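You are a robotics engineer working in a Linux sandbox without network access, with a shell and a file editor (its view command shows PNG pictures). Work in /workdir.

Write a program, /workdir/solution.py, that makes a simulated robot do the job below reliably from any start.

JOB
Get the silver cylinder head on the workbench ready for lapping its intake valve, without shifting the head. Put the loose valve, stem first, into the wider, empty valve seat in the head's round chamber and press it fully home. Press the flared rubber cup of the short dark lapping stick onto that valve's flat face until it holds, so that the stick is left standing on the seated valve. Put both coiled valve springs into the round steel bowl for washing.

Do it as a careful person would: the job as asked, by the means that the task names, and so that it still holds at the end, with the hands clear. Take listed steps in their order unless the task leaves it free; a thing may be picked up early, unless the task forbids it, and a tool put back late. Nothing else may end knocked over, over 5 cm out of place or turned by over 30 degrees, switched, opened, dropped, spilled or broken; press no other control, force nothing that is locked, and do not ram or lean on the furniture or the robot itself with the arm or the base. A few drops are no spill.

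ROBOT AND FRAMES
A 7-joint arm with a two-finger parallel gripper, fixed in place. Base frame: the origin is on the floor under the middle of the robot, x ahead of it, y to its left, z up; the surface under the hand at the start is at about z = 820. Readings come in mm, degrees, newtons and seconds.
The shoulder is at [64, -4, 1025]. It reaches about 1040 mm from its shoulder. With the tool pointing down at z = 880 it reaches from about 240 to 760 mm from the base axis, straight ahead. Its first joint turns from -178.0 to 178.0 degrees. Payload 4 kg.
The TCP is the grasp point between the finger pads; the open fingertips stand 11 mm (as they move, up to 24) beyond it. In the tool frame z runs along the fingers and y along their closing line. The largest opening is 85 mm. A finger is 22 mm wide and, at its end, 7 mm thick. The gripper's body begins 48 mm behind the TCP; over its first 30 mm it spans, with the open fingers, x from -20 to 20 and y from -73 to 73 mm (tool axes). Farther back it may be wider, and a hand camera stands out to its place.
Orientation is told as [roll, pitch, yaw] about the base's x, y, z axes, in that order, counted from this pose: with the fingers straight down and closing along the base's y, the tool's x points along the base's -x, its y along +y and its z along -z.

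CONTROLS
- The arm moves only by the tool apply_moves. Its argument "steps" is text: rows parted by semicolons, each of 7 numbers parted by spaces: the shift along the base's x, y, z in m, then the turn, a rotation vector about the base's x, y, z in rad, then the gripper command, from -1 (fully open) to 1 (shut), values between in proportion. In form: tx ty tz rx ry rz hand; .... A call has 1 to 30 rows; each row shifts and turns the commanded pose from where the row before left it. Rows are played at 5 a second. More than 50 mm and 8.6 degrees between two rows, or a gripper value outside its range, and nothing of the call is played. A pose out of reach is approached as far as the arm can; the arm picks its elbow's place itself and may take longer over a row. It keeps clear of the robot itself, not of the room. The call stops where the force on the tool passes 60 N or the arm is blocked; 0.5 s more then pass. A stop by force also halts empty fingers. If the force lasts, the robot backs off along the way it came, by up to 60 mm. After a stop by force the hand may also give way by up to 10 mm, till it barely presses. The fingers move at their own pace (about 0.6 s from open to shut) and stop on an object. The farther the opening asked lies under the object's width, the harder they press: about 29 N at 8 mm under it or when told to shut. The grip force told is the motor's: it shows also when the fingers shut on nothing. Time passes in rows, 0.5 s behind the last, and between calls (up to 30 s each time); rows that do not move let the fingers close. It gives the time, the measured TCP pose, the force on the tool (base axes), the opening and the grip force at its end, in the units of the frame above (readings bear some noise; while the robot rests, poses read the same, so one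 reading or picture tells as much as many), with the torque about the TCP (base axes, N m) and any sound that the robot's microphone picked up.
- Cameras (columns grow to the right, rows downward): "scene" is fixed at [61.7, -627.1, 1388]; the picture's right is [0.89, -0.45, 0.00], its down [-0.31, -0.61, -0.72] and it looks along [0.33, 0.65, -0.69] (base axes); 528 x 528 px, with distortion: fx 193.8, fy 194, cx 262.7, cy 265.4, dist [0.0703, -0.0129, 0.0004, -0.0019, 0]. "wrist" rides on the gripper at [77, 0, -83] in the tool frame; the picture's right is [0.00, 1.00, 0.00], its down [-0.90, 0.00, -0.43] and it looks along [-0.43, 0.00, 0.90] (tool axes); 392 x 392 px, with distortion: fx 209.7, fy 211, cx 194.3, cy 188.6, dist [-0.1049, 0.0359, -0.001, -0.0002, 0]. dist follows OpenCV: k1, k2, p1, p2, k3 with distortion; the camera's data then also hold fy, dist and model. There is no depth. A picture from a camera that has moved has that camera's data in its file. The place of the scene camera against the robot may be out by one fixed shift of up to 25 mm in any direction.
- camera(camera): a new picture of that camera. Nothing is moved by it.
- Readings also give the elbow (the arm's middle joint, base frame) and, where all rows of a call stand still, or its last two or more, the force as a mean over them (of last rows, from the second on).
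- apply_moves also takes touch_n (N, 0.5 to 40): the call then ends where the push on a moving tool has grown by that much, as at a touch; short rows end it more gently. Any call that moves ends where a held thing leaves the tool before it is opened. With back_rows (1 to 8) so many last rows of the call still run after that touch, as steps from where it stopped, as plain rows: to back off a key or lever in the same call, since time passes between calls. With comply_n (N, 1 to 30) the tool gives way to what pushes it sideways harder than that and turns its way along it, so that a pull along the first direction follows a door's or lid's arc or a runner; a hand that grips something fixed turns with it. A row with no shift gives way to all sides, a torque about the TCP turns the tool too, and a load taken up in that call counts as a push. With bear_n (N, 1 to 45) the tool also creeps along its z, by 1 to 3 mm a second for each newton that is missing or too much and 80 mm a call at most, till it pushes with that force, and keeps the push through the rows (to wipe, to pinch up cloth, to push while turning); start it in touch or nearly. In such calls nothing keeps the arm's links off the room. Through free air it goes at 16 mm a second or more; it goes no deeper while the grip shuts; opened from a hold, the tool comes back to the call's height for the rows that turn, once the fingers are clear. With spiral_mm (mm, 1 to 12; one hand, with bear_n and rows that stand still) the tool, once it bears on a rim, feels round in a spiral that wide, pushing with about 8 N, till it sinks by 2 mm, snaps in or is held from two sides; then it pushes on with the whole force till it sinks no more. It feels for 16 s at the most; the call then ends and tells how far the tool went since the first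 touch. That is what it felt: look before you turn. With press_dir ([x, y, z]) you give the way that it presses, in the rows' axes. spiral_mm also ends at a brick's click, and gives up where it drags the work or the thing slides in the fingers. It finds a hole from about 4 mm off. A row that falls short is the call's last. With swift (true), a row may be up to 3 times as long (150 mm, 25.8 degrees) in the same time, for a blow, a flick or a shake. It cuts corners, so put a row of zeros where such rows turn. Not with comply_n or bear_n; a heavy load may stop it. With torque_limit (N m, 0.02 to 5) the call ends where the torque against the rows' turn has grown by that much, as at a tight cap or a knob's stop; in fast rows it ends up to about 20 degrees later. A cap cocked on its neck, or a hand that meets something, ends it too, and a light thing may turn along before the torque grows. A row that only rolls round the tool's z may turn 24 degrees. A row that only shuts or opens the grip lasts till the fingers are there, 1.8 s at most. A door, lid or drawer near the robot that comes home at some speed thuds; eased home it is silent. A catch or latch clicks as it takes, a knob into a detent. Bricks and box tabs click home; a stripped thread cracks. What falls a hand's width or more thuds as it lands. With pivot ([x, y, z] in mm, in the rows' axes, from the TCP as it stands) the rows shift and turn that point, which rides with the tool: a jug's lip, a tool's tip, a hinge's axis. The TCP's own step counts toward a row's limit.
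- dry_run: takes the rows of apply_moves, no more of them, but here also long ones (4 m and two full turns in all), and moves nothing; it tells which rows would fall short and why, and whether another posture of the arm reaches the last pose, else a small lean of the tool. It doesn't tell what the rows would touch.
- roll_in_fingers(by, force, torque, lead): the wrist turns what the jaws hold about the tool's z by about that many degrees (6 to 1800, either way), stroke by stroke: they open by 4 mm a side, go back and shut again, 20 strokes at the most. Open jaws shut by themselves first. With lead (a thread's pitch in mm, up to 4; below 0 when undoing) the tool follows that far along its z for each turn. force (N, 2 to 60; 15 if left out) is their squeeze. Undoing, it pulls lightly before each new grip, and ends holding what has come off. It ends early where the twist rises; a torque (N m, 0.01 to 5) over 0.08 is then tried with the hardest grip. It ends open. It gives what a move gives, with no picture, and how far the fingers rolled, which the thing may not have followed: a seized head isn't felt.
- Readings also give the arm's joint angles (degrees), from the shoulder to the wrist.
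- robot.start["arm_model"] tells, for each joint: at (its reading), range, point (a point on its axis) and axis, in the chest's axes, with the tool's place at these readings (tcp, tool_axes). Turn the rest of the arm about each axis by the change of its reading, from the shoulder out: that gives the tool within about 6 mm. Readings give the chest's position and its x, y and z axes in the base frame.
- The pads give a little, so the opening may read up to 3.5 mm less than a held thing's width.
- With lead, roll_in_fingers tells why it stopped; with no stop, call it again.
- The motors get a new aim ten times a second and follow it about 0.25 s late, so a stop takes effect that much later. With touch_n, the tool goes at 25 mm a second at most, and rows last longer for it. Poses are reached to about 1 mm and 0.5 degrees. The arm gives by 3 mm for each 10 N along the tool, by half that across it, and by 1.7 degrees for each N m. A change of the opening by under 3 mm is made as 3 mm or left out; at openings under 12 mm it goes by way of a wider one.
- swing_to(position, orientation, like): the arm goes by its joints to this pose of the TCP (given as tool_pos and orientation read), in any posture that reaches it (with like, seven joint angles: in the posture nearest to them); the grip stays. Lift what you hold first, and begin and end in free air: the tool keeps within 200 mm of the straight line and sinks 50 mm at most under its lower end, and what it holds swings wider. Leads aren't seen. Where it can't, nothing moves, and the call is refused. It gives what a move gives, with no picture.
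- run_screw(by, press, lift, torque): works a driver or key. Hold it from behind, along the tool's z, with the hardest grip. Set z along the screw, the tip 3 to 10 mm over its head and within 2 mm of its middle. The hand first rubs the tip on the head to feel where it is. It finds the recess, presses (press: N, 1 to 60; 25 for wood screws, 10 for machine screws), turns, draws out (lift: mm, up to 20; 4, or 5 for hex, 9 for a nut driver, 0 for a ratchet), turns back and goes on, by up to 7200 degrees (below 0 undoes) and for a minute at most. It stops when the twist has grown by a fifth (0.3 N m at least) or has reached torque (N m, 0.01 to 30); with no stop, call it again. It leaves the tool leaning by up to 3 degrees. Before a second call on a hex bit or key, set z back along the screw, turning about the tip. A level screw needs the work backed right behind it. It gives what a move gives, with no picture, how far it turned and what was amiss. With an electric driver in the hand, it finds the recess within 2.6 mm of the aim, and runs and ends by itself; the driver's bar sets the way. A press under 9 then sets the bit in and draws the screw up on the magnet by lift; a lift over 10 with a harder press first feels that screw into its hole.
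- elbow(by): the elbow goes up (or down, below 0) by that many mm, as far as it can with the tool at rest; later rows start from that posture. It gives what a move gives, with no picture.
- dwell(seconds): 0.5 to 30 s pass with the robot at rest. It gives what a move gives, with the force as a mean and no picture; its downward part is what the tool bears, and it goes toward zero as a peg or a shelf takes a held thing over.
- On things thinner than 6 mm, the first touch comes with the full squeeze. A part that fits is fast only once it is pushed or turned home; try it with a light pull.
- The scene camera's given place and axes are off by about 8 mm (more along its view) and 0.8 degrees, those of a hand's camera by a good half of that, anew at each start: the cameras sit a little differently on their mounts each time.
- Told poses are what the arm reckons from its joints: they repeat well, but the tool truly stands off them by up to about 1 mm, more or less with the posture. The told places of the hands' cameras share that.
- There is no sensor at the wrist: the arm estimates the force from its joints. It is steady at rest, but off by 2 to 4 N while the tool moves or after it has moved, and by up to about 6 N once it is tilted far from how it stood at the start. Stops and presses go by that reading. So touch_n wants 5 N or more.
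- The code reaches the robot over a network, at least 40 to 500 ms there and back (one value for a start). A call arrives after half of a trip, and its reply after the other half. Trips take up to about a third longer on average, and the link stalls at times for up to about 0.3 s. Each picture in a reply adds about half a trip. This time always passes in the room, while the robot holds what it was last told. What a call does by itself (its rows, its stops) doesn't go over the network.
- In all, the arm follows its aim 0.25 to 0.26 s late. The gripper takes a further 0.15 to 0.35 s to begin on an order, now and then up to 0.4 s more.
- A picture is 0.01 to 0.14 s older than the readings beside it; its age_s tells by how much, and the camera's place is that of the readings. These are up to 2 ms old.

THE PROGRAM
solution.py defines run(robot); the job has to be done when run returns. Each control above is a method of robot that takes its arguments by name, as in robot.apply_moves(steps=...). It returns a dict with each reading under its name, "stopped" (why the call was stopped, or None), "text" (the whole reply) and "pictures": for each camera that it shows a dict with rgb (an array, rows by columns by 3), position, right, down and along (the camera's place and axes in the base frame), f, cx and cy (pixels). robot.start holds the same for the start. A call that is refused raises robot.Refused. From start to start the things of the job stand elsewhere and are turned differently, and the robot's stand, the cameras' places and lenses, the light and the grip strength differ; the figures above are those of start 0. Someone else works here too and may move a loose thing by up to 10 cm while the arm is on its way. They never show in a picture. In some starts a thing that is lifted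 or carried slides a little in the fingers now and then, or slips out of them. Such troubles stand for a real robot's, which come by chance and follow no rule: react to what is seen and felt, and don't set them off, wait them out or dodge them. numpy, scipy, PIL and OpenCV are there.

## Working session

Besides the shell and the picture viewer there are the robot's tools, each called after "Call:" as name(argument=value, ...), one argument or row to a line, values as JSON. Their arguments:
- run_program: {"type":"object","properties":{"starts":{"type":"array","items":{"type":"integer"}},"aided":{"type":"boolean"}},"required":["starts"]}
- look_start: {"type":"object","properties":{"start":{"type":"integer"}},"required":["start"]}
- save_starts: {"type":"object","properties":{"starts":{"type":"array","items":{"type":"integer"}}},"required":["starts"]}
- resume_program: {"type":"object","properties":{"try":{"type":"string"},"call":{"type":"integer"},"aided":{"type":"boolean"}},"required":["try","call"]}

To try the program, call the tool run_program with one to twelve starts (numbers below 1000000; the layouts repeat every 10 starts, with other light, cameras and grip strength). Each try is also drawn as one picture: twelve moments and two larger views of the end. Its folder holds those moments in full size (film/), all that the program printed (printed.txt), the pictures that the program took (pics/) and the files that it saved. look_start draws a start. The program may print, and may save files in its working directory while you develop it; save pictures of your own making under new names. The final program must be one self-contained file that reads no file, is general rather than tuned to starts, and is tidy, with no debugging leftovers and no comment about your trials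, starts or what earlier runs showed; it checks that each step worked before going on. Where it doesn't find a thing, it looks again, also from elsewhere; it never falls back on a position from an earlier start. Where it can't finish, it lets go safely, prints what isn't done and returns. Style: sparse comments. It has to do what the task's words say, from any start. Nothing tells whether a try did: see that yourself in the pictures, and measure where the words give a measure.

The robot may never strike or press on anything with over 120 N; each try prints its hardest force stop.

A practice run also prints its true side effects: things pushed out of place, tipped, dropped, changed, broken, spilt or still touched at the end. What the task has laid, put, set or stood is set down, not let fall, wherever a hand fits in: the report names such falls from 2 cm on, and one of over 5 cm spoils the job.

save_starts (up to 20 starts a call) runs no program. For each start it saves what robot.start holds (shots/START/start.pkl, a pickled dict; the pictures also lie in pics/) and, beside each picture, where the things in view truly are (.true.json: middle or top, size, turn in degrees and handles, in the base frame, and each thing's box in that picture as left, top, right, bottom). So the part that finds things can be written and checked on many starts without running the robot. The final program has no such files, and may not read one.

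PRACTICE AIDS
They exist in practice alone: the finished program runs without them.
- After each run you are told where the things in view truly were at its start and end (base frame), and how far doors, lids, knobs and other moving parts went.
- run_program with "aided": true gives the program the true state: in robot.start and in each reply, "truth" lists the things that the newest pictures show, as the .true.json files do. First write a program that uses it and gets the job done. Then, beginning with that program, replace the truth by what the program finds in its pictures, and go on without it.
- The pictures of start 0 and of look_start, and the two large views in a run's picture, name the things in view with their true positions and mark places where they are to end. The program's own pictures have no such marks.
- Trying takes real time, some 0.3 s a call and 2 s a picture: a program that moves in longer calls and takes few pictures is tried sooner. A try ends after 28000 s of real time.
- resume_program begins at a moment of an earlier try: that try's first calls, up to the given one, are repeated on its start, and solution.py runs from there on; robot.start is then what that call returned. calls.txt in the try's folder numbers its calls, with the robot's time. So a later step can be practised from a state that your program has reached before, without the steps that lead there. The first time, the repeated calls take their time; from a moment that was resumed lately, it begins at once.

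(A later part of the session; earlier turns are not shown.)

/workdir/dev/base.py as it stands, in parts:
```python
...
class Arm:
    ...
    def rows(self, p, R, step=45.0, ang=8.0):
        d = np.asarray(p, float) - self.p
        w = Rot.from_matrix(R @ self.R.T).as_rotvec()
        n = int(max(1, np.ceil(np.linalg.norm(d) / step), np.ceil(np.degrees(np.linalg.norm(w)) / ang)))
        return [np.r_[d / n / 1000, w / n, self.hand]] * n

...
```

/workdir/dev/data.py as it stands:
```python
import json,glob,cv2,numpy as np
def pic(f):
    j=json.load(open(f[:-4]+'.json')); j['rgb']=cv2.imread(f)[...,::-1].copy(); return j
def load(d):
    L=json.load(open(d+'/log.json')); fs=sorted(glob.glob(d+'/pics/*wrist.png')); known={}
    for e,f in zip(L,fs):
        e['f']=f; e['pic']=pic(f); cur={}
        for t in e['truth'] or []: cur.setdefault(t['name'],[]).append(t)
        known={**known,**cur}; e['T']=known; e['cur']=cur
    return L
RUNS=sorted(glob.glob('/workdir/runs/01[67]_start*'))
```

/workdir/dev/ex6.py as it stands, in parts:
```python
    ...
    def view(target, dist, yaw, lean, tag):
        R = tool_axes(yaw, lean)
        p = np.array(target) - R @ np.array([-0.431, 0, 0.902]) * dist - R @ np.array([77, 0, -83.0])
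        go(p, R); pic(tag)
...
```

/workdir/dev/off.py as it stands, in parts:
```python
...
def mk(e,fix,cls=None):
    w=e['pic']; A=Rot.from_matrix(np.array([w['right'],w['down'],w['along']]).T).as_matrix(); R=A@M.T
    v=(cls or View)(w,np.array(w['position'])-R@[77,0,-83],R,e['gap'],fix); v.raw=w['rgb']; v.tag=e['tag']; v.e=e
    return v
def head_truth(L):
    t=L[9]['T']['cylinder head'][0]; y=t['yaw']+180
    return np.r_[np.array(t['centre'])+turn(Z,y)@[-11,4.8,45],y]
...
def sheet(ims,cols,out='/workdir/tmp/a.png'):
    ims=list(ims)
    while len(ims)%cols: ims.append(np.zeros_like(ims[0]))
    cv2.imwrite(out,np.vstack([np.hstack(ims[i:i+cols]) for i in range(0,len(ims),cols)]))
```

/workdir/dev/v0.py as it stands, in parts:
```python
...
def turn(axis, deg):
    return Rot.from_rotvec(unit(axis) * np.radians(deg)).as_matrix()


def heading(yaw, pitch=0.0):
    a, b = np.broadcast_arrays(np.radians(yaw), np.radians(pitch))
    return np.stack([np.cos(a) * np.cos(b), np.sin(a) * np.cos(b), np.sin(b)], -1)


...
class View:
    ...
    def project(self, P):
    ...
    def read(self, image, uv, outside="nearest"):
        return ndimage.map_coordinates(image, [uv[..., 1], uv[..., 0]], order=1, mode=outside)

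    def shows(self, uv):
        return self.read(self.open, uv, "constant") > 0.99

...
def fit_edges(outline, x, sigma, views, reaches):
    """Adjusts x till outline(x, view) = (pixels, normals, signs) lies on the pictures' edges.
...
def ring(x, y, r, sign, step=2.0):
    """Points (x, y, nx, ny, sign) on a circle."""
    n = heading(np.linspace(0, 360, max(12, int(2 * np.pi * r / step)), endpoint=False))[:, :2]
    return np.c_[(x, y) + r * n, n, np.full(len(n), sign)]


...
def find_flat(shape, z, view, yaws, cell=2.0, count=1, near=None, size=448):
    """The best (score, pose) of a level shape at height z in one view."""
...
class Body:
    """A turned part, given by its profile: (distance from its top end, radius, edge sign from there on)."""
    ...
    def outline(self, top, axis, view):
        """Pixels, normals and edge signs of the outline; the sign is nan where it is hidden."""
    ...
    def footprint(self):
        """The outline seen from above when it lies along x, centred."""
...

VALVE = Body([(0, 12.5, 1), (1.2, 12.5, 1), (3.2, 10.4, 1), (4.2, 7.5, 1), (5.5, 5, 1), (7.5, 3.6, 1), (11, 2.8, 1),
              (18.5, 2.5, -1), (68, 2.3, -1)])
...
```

View /workdir/tmp/a.png

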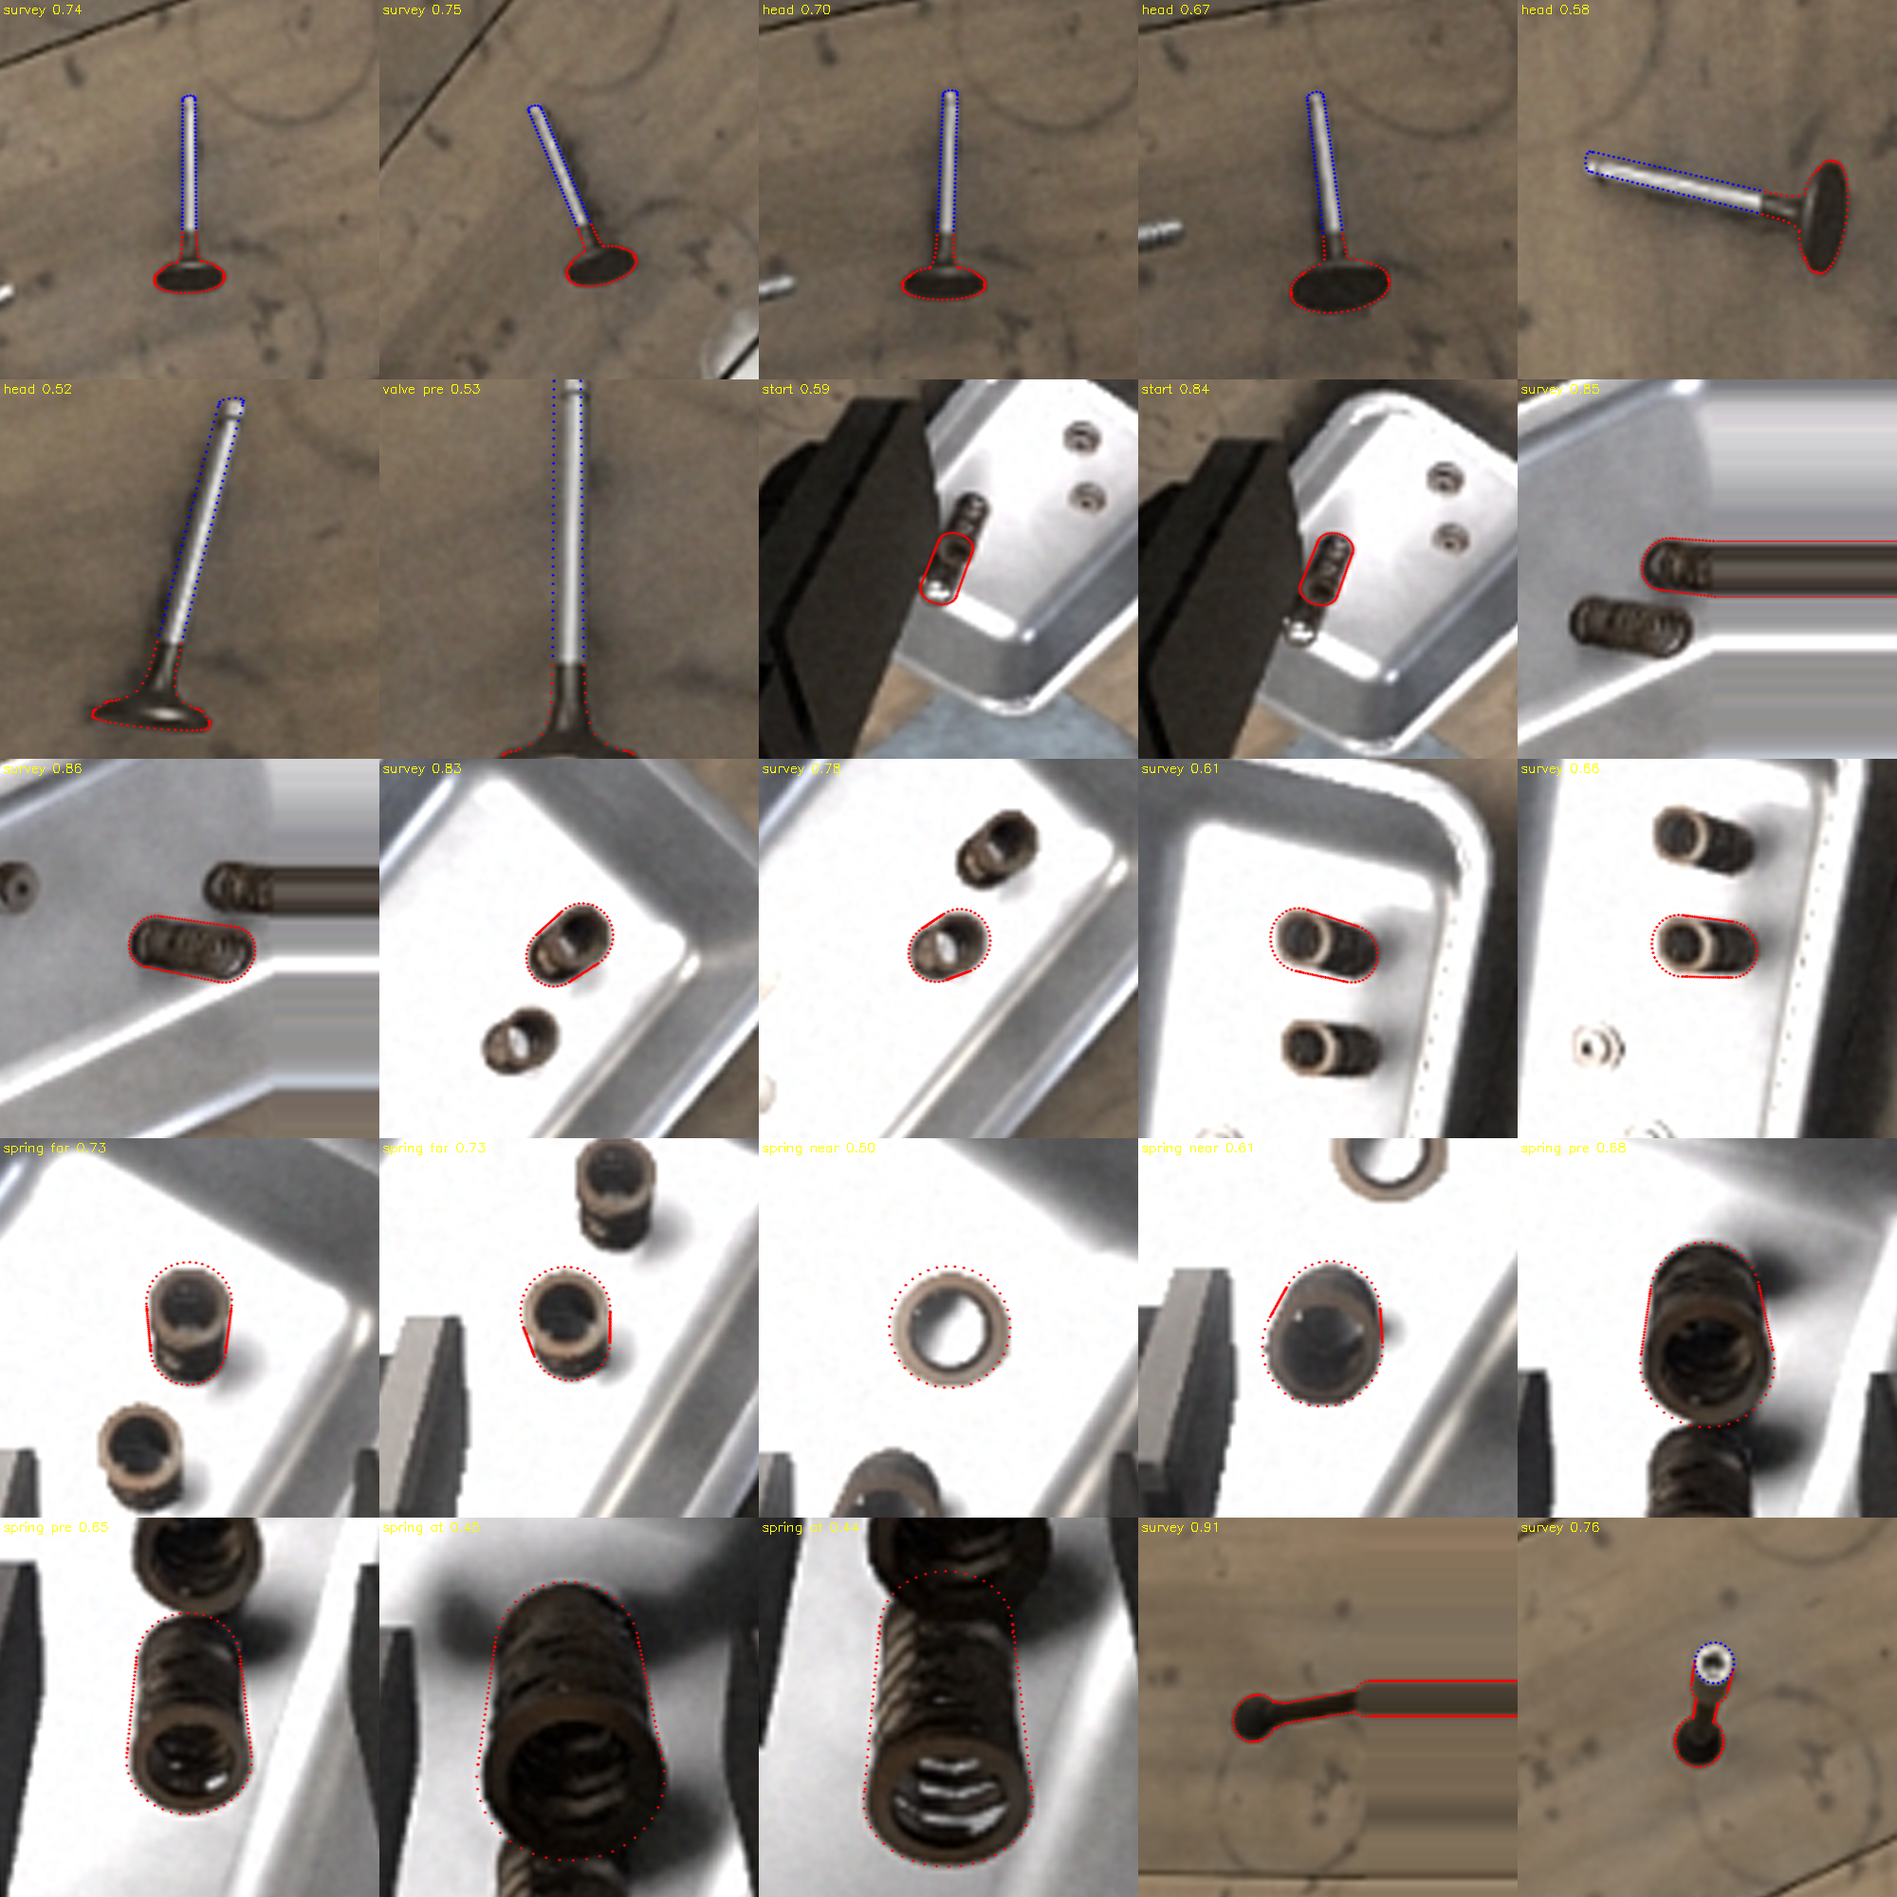

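```bash
cd /workdir && python - <<'EOF'
s=open('dev/v0.py').read()
a=s.index('VALVE = Body')
s=s[:a]+'''VALVE_HEAD = [(0, 12.5, 1), (1.2, 12.5, 1), (3.2, 10.4, 1), (4.2, 7.5, 1), (5.5, 5, 1), (7.5, 3.6, 1), (11, 2.8, 1)]
STICK_CUP = [(54.9, 3.7, 1), (55, 4.8, 1), (61.5, 6, 1), (65, 8.8, 1), (66, 8.8, 1)]
STICK = Body([(0, 5.9, 1), (17, 5.9, 1), (17.1, 3.7, 1)] + STICK_CUP, face=-1)
SPRING = Body([(0, 10, 1), (36, 10, 1)])

# How each part can rest: its looks, the height of its top end and the pitch of its axis.
RESTS = {
    "valve": [(Body(VALVE_HEAD + [(18.4, 2.5, 1), (18.5, 1.9, -1), (68, 1.8, -1)]), 12.4, -8.4)],
    "stick": [(STICK, 66, -90), (Body([(0, 4.5, -1), (17, 4.5, -1), (17.1, 3.9, 1)] + STICK_CUP), 6, 2.6)],
    "spring": [(SPRING, 36, -90), (SPRING, 10, 0)],
}


def contrast(view, uv, normal, sign, scale):
    """How well the picture's light and dark match an outline, up to 1; None if it is mostly hidden."""
    uv, normal, sign = (a[np.abs(sign) == 1] for a in (uv, normal, sign))
    weight = 1 / (np.linalg.norm(uv[:, None] - uv, axis=2) < 1.5).sum(1)
    step = normal * max(1.3, 1.2 * scale)
    seen = view.shows(uv + step) & view.shows(uv - step)
    if weight @ seen < 0.7 * weight.sum():
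        return None
    good = np.tanh(sign * (view.read(view.tone, uv + step) - view.read(view.tone, uv - step)) / 0.25)
    parts = [np.average(good[m], weights=weight[m]) for m in (seen & (sign > 0), seen & (sign < 0)) if m.any()]
    return float(0.5 * (np.mean(parts) + min(parts)))


class Part:
    """A small part at rest: x is the place of its middle and the bearing of its axis."""

    def __init__(self, rest, x, floor):
        (self.body, self.rise, self.pitch), self.x, self.floor = rest, np.array(x, float), floor
        self.standing, self.score = self.pitch == -90, 0.0

    def pose(self, x=None):
        x = self.x if x is None else x
        axis = heading(x[2], self.pitch)
        return np.r_[x[:2] - axis[:2] * self.body.length / 2, self.floor + self.rise], axis

    @property
    def middle(self):
        top, axis = self.pose()
        return top + axis * self.body.length / 2

    def match(self, view):
        scale = view.f[0] / np.linalg.norm(self.middle - view.pose()[0])
        return contrast(view, *self.body.outline(*self.pose(), view), scale)

    def fit(self, views, reaches=(3, 2, 2)):
        self.x = fit_edges(lambda x, v: self.body.outline(*self.pose(x), v), self.x, (4, 4, 8), views, reaches)[0]
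        scores = [s for s in map(self.match, views) if s is not None]
        self.score = float(np.mean(scores)) if scores else 0.0
        return self


def find_parts(rest, view, floor, near=None, size=448):
    """Candidates for a part in one view, best first."""
    body, rise, pitch = rest
    if pitch == -90:
        ends = [(ring(0, 0, body.r[0], body.face or 1, 1.5), floor + rise), (ring(0, 0, body.r[-1], 1, 1.5), floor + 1)]
        peaks = [p for shape, z in ends for p in find_flat(shape, z, view, [0], 1.5, 14, near, size)]
    else:
        z = floor + rise + np.sin(np.radians(pitch)) * body.length / 2
        peaks = find_flat(body.footprint(), z, view, range(0, 360, 5), 1.5, 10, near, size)
    parts = [Part(rest, pose[[0, 1, 3]], floor) for _, pose in peaks]
    parts.sort(key=lambda p: -(p.match(view) or 0))
    found = []
    for part in sorted((p.fit([view]) for p in parts[:8]), key=lambda p: -p.score):
        if all(np.linalg.norm(part.middle - p.middle) > 15 for p in found):
            found.append(part)
    return found
'''
open('dev/v0.py','w').write(s)
EOF
cat > tmp/t8.py <<'EOF'
import sys; sys.path.insert(0,'/workdir/dev')
from off import *
from multiprocessing import Pool
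cv2.setNumThreads(1)
cal=json.load(open('tmp/cal1.json'))
names={'valve':'intake valve','stick':'lapping stick','spring':'valve spring'}
def job(run):
    L=load(run); x=np.array(cal[run]); fix=x[4:10]; z=x[2]-90; out=[]
    for e in L:
        if e['tag'] not in('survey','head','valve far','valve pre','stick far','stick near','stick pre','spring far','spring pre','end','stick low'): continue
        v=mk(e,fix)
        for kind,rests in RESTS.items():
            for ri,rest in enumerate(rests):
                if ri and e['tag'] in('head',): continue
                t0=time.time(); c=find_parts(rest,v,z+(2 if kind=='spring' else 0)); dt=time.time()-t0
                tr=[t for t in e['cur'].get(names[kind],[]) if abs(t['centre'][2]-(z+rest[1]+np.sin(np.radians(rest[2]))*rest[0].length/2))<7]
                hit=[]
                for t in tr:
                    uv=v.project(np.array([np.array(t['centre'])+d for d in([0,0,30],[0,0,-10],[30,0,0],[-30,0,0],[0,30,0],[0,-30,0])]))
                    m=[p for p in c if np.linalg.norm(p.middle-t['centre'])<7]
                    if m or v.shows(uv).all(): hit.append(m[0].score if m else -1)
                fp=[p for p in c if all(np.linalg.norm(p.middle-t['centre'])>7 for t in tr)]
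                out.append(dict(run=run,f=e['f'],tag=e['tag'],kind=kind+str(ri),hit=hit,fp=[(p.score,v.project(p.middle).tolist()) for p in fp[:2]],dt=dt))
    return out
if __name__=='__main__':
    res=sum(Pool(2).map(job,RUNS),[]); json.dump(res,open('tmp/res.json','w'))
    for k in sorted({r['kind'] for r in res}):
        for tag in sorted({r['tag'] for r in res}):
            R=[r for r in res if r['kind']==k and r['tag']==tag]
            if not R: continue
            h=np.sort([s for r in R for s in r['hit']]); f=np.sort([r['fp'][0][0] for r in R if r['fp']])[::-1]
            print(k,tag,'n',len(h),'low',h[:5],'med',np.median(h).round(2) if len(h) else '','| fp',f[:4],'dt %.1f'%np.mean([r['dt'] for r in R]))
EOF
export OMP_NUM_THREADS=1 OPENBLAS_NUM_THREADS=1; time python tmp/t8.py
```

```text
spring0 end n 19 low [0.86 0.87 0.9  0.91 0.92] med 0.98 | fp [0.77 0.76 0.75 0.74] dt 0.4
spring0 head n 0 low [] med  | fp [0.92 0.9  0.88 0.86] dt 0.5
spring0 spring far n 30 low [0.71 0.93 0.94 0.94 0.94] med 0.99 | fp [0.7  0.66 0.64 0.63] dt 0.4
spring0 spring pre n 25 low [-1.   -1.    0.61  0.62  0.72] med 0.91 | fp [0.79 0.79 0.77 0.72] dt 0.4
spring0 stick far n 0 low [] med  | fp [0.37 0.36 0.36 0.36] dt 0.5
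spring0 stick low n 0 low [] med  | fp [0.81 0.8  0.74 0.73] dt 0.4
spring0 stick near n 0 low [] med  | fp [0.41 0.39 0.37 0.35] dt 0.4
spring0 stick pre n 0 low [] med  | fp [0.45 0.38 0.37 0.35] dt 0.4
spring0 survey n 38 low [0.92 0.96 0.96 0.97 0.97] med 0.99 | fp [0.87 0.87 0.87 0.86] dt 0.4
spring0 valve far n 0 low [] med  | fp [0.98 0.96 0.93 0.93] dt 0.4
spring0 valve pre n 0 low [] med  | fp [0.58 0.54 0.53 0.53] dt 0.5
spring1 end n 0 low [] med  | fp [0.76 0.76 0.75 0.73] dt 0.8
spring1 spring far n 0 low [] med  | fp [0.72 0.68 0.65 0.61] dt 0.9
spring1 spring pre n 0 low [] med  | fp [0.76 0.76 0.73 0.68] dt 0.8
spring1 stick far n 0 low [] med  | fp [0.45 0.45 0.45 0.44] dt 0.9
spring1 stick low n 0 low [] med  | fp [0.9  0.88 0.88 0.87] dt 0.8
spring1 stick near n 0 low [] med  | fp [0.43 0.43 0.42 0.42] dt 0.9
spring1 stick pre n 0 low [] med  | fp [0.5  0.49 0.47 0.42] dt 0.8
spring1 survey n 0 low [] med  | fp [0.99 0.98 0.95 0.94] dt 0.8
spring1 valve far n 0 low [] med  | fp [0.93 0.91 0.91 0.9 ] dt 0.8
spring1 valve pre n 0 low [] med  | fp [0.55 0.53 0.52 0.52] dt 1.0
stick0 end n 0 low [] med  | fp [0.69 0.51 0.45 0.43] dt 0.5
stick0 head n 23 low [0.75 0.77 0.85 0.85 0.86] med 0.87 | fp [0.6  0.58 0.56 0.55] dt 0.6
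stick0 spring far n 0 low [] med  | fp [0.48 0.42 0.41 0.36] dt 0.5
stick0 spring pre n 0 low [] med  | fp [0.37 0.36 0.35 0.35] dt 0.6
stick0 stick far n 10 low [0.75 0.77 0.79 0.79 0.79] med 0.79 | fp [0.24 0.16 0.15 0.14] dt 0.6
stick0 stick low n 0 low [] med  | fp [0.49 0.48 0.47 0.46] dt 0.6
stick0 stick near n 10 low [0.79 0.82 0.84 0.85 0.85] med 0.85 | fp [0.17 0.13 0.11 0.1 ] dt 0.6
stick0 stick pre n 10 low [0.48 0.49 0.53 0.53 0.54] med 0.57 | fp [0.22 0.2  0.18 0.15] dt 0.5
stick0 survey n 14 low [0.75 0.79 0.82 0.82 0.83] med 0.84 | fp [0.68 0.66 0.63 0.55] dt 0.5
stick0 valve far n 10 low [0.84 0.85 0.87 0.87 0.88] med 0.88 | fp [0.49 0.47 0.47 0.47] dt 0.6
stick0 valve pre n 0 low [] med  | fp [0.24 0.24 0.24 0.24] dt 0.6
stick1 end n 0 low [] med  | fp [0.63 0.63 0.61 0.6 ] dt 0.9
stick1 spring far n 2 low [0.52 0.61] med 0.56 | fp [0.75 0.71 0.65 0.63] dt 0.9
stick1 spring pre n 1 low [0.] med 0.0 | fp [0.54 0.52 0.49 0.47] dt 0.9
stick1 stick far n 0 low [] med  | fp [0.35 0.34 0.34 0.34] dt 1.1
stick1 stick low n 1 low [0.46] med 0.46 | fp [0.63 0.59 0.57 0.56] dt 0.9
stick1 stick near n 0 low [] med  | fp [0.33 0.3  0.28 0.26] dt 0.9
stick1 stick pre n 0 low [] med  | fp [0.41 0.3  0.29 0.28] dt 0.9
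stick1 survey n 0 low [] med  | fp [0.83 0.73 0.72 0.71] dt 0.9
stick1 valve far n 0 low [] med  | fp [0.65 0.65 0.63 0.55] dt 0.9
stick1 valve pre n 0 low [] med  | fp [0.56 0.53 0.53 0.52] dt 0.9
valve0 end n 0 low [] med  | fp [0.75 0.71 0.61 0.6 ] dt 0.9
valve0 head n 40 low [0.45 0.59 0.6  0.62 0.64] med 0.71 | fp [0.53 0.52 0.52 0.52] dt 1.0
valve0 spring far n 0 low [] med  | fp [0.57 0.54 0.53 0.49] dt 1.0
valve0 spring pre n 0 low [] med  | fp [0.48 0.41 0.4  0.36] dt 0.9
valve0 stick far n 0 low [] med  | fp [0.36 0.32 0.32 0.31] dt 1.1
valve0 stick low n 0 low [] med  | fp [0.52 0.5  0.48 0.48] dt 1.0
valve0 stick near n 0 low [] med  | fp [0.4  0.38 0.37 0.34] dt 1.0
valve0 stick pre n 0 low [] med  | fp [0.37 0.36 0.32 0.3 ] dt 0.9
valve0 survey n 21 low [-1.    0.55  0.58  0.63  0.65] med 0.72 | fp [0.88 0.76 0.76 0.75] dt 0.9
valve0 valve far n 10 low [0.53 0.56 0.58 0.59 0.61] med 0.62 | fp [0.47 0.45 0.43 0.42] dt 1.0
valve0 valve pre n 10 low [0.68 0.72 0.77 0.79 0.82] med 0.86 | fp [0.48 0.4  0.35 0.35] dt 1.0
real	6m49.893s
user	10m48.220s
sys	0m21.772s
```

```bash
cd /workdir && cat > tmp/t9.py <<'EOF'
import json,cv2,numpy as np
res=json.load(open('tmp/res.json')); rows=[]
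for k in sorted({r['kind'] for r in res}):
    R=sorted([r for r in res if r['kind']==k and r['fp']],key=lambda r:-r['fp'][0][0]); ims=[]; n={}
    for r in R:
        key=(r['tag'],round(r['fp'][0][1][0]/30),round(r['fp'][0][1][1]/30))
        if key in n: continue
        n[key]=1
        im=cv2.resize(cv2.getRectSubPix(cv2.imread(r['f']),(64,64),tuple(r['fp'][0][1])),(160,160),interpolation=cv2.INTER_CUBIC)
        cv2.putText(im,'%s %.2f'%(k,r['fp'][0][0]),(2,12),0,.45,(0,255,255)); cv2.putText(im,r['tag'],(2,155),0,.45,(0,255,255)); cv2.circle(im,(80,80),2,(0,0,255),-1); ims.append(im)
        if len(ims)==12: break
    rows.append(np.hstack(ims))
cv2.imwrite('tmp/a.png',np.vstack(rows))
EOF
python tmp/t9.py
```

```text
(no output)
```

View /workdir/tmp/a.png

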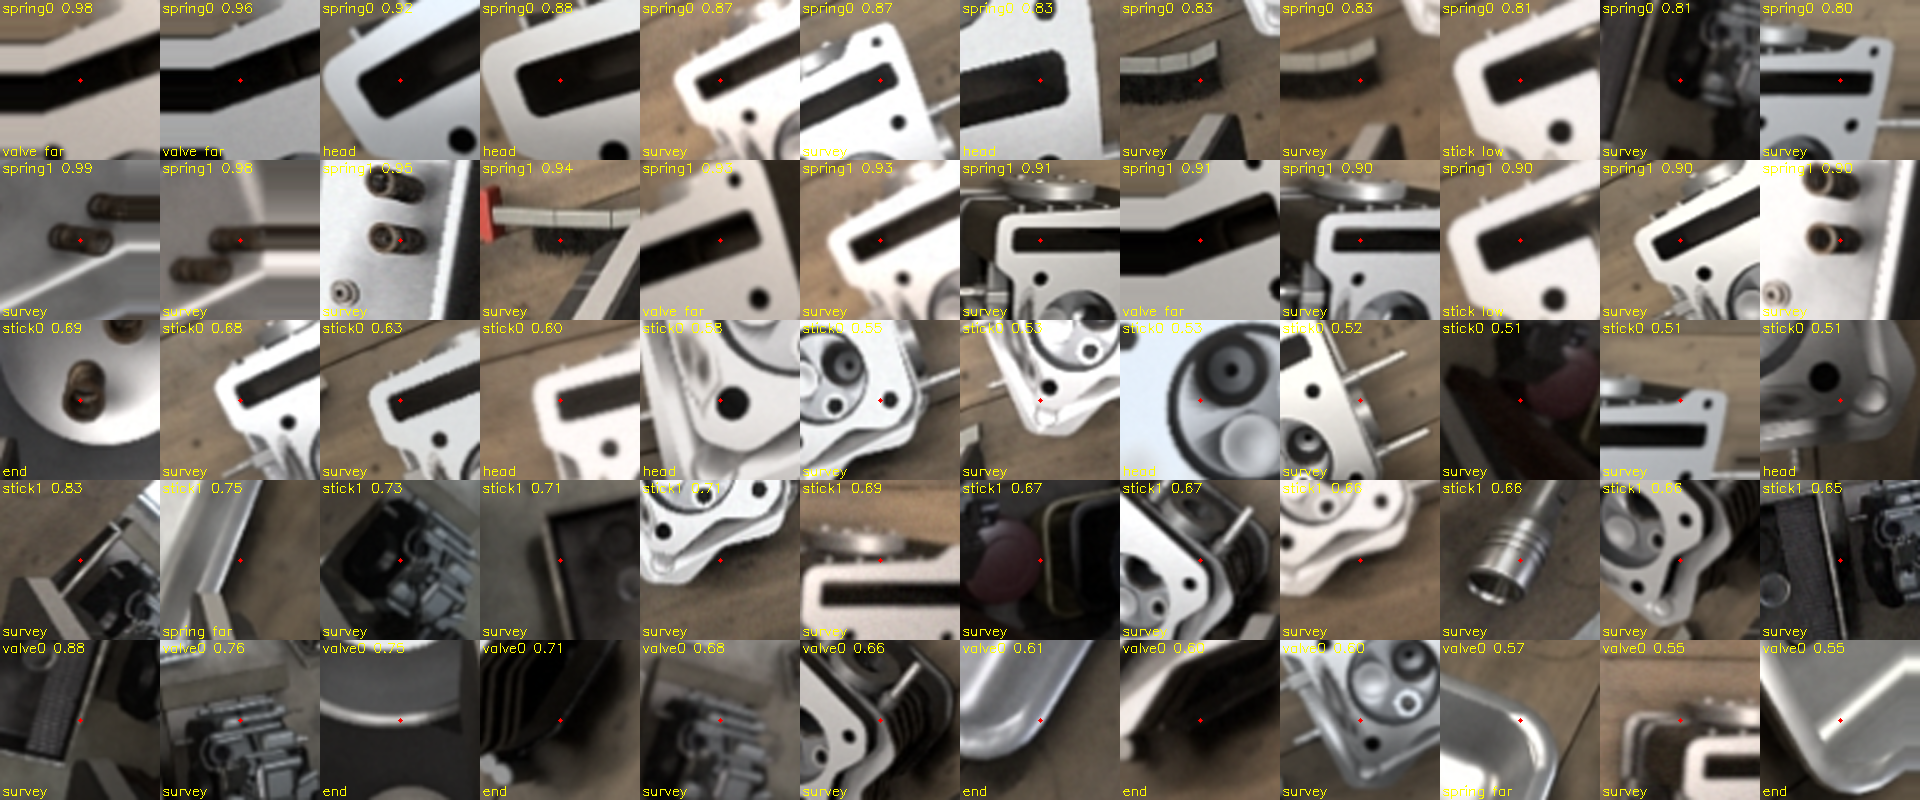

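```bash
cd /workdir && cat > tmp/t10.py <<'EOF'
import sys; sys.path.insert(0,'/workdir/dev')
from off import *
cal=json.load(open('tmp/cal1.json'))
def rect(v,o,yaw,w=130,k=1.85):
    S=np.arange(-w,w,1/k); A=turn(Z,yaw)
    uv=v.project(o+S[None,:,None]*A[:,0]-S[:,None,None]*A[:,1]).astype(np.float32)
    im=cv2.remap(v.raw[...,::-1].copy(),uv[...,0],uv[...,1],cv2.INTER_CUBIC)
    for t in range(-120,121,20):
        p=int((t+w)*k); c=int(w*k); cv2.line(im,(p,c-3),(p,c+3),(0,0,255)); cv2.line(im,(c-3,p),(c+3,p),(0,0,255))
    return im[:480,:480]
ims=[]
run=RUNS[4]; L=load(run); x=np.array(cal[run]); fix=x[4:10]; T=head_truth(L); d=x[:3]-T[:3]
for tag,name,zs in (('spring far','steel valve tray',(865,822)),('end','steel wash bowl',(880,824))):
    e=[e for e in L if e['tag']==tag][0]; t=e['T'][name][0]; print(t)
    if 'tray' in name: e=[e for e in L if e['tag']=='survey'][-1]
    for z in zs: ims.append(rect(mk(e,fix),np.r_[t['centre'][:2],z]+d,t['yaw']))
for run in (RUNS[4],RUNS[6]):
  L=load(run); x=np.array(cal[run]); fix=x[4:10]
  for tag in('head','valve pre','valve swung','stick high'):
    v=mk([e for e in L if e['tag']==tag][0],fix); im=(255*(v.raw[...,::-1]/255.)**.6).astype(np.uint8).copy()
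    cs,_=cv2.findContours((v.open<.5).astype(np.uint8),cv2.RETR_LIST,cv2.CHAIN_APPROX_NONE); cv2.drawContours(im,cs,-1,(0,0,255),1); ims.append(cv2.resize(im,(480,480)))
sheet(ims,4)
EOF
python tmp/t10.py
```

```text
{'name': 'steel valve tray', 'centre': [400.0, -510.0, 842.0], 'size': [240.0, 160.0, 45.0], 'yaw': 96.0, 'tilt': 0, 'foot_top_z': [820.0, 865.0]}
{'name': 'steel wash bowl', 'centre': [318.0, -165.0, 850.0], 'size': [146.0, 142.0, 60.0], 'yaw': 111.0, 'tilt': 0, 'foot_top_z': [820.0, 880.0]}
```

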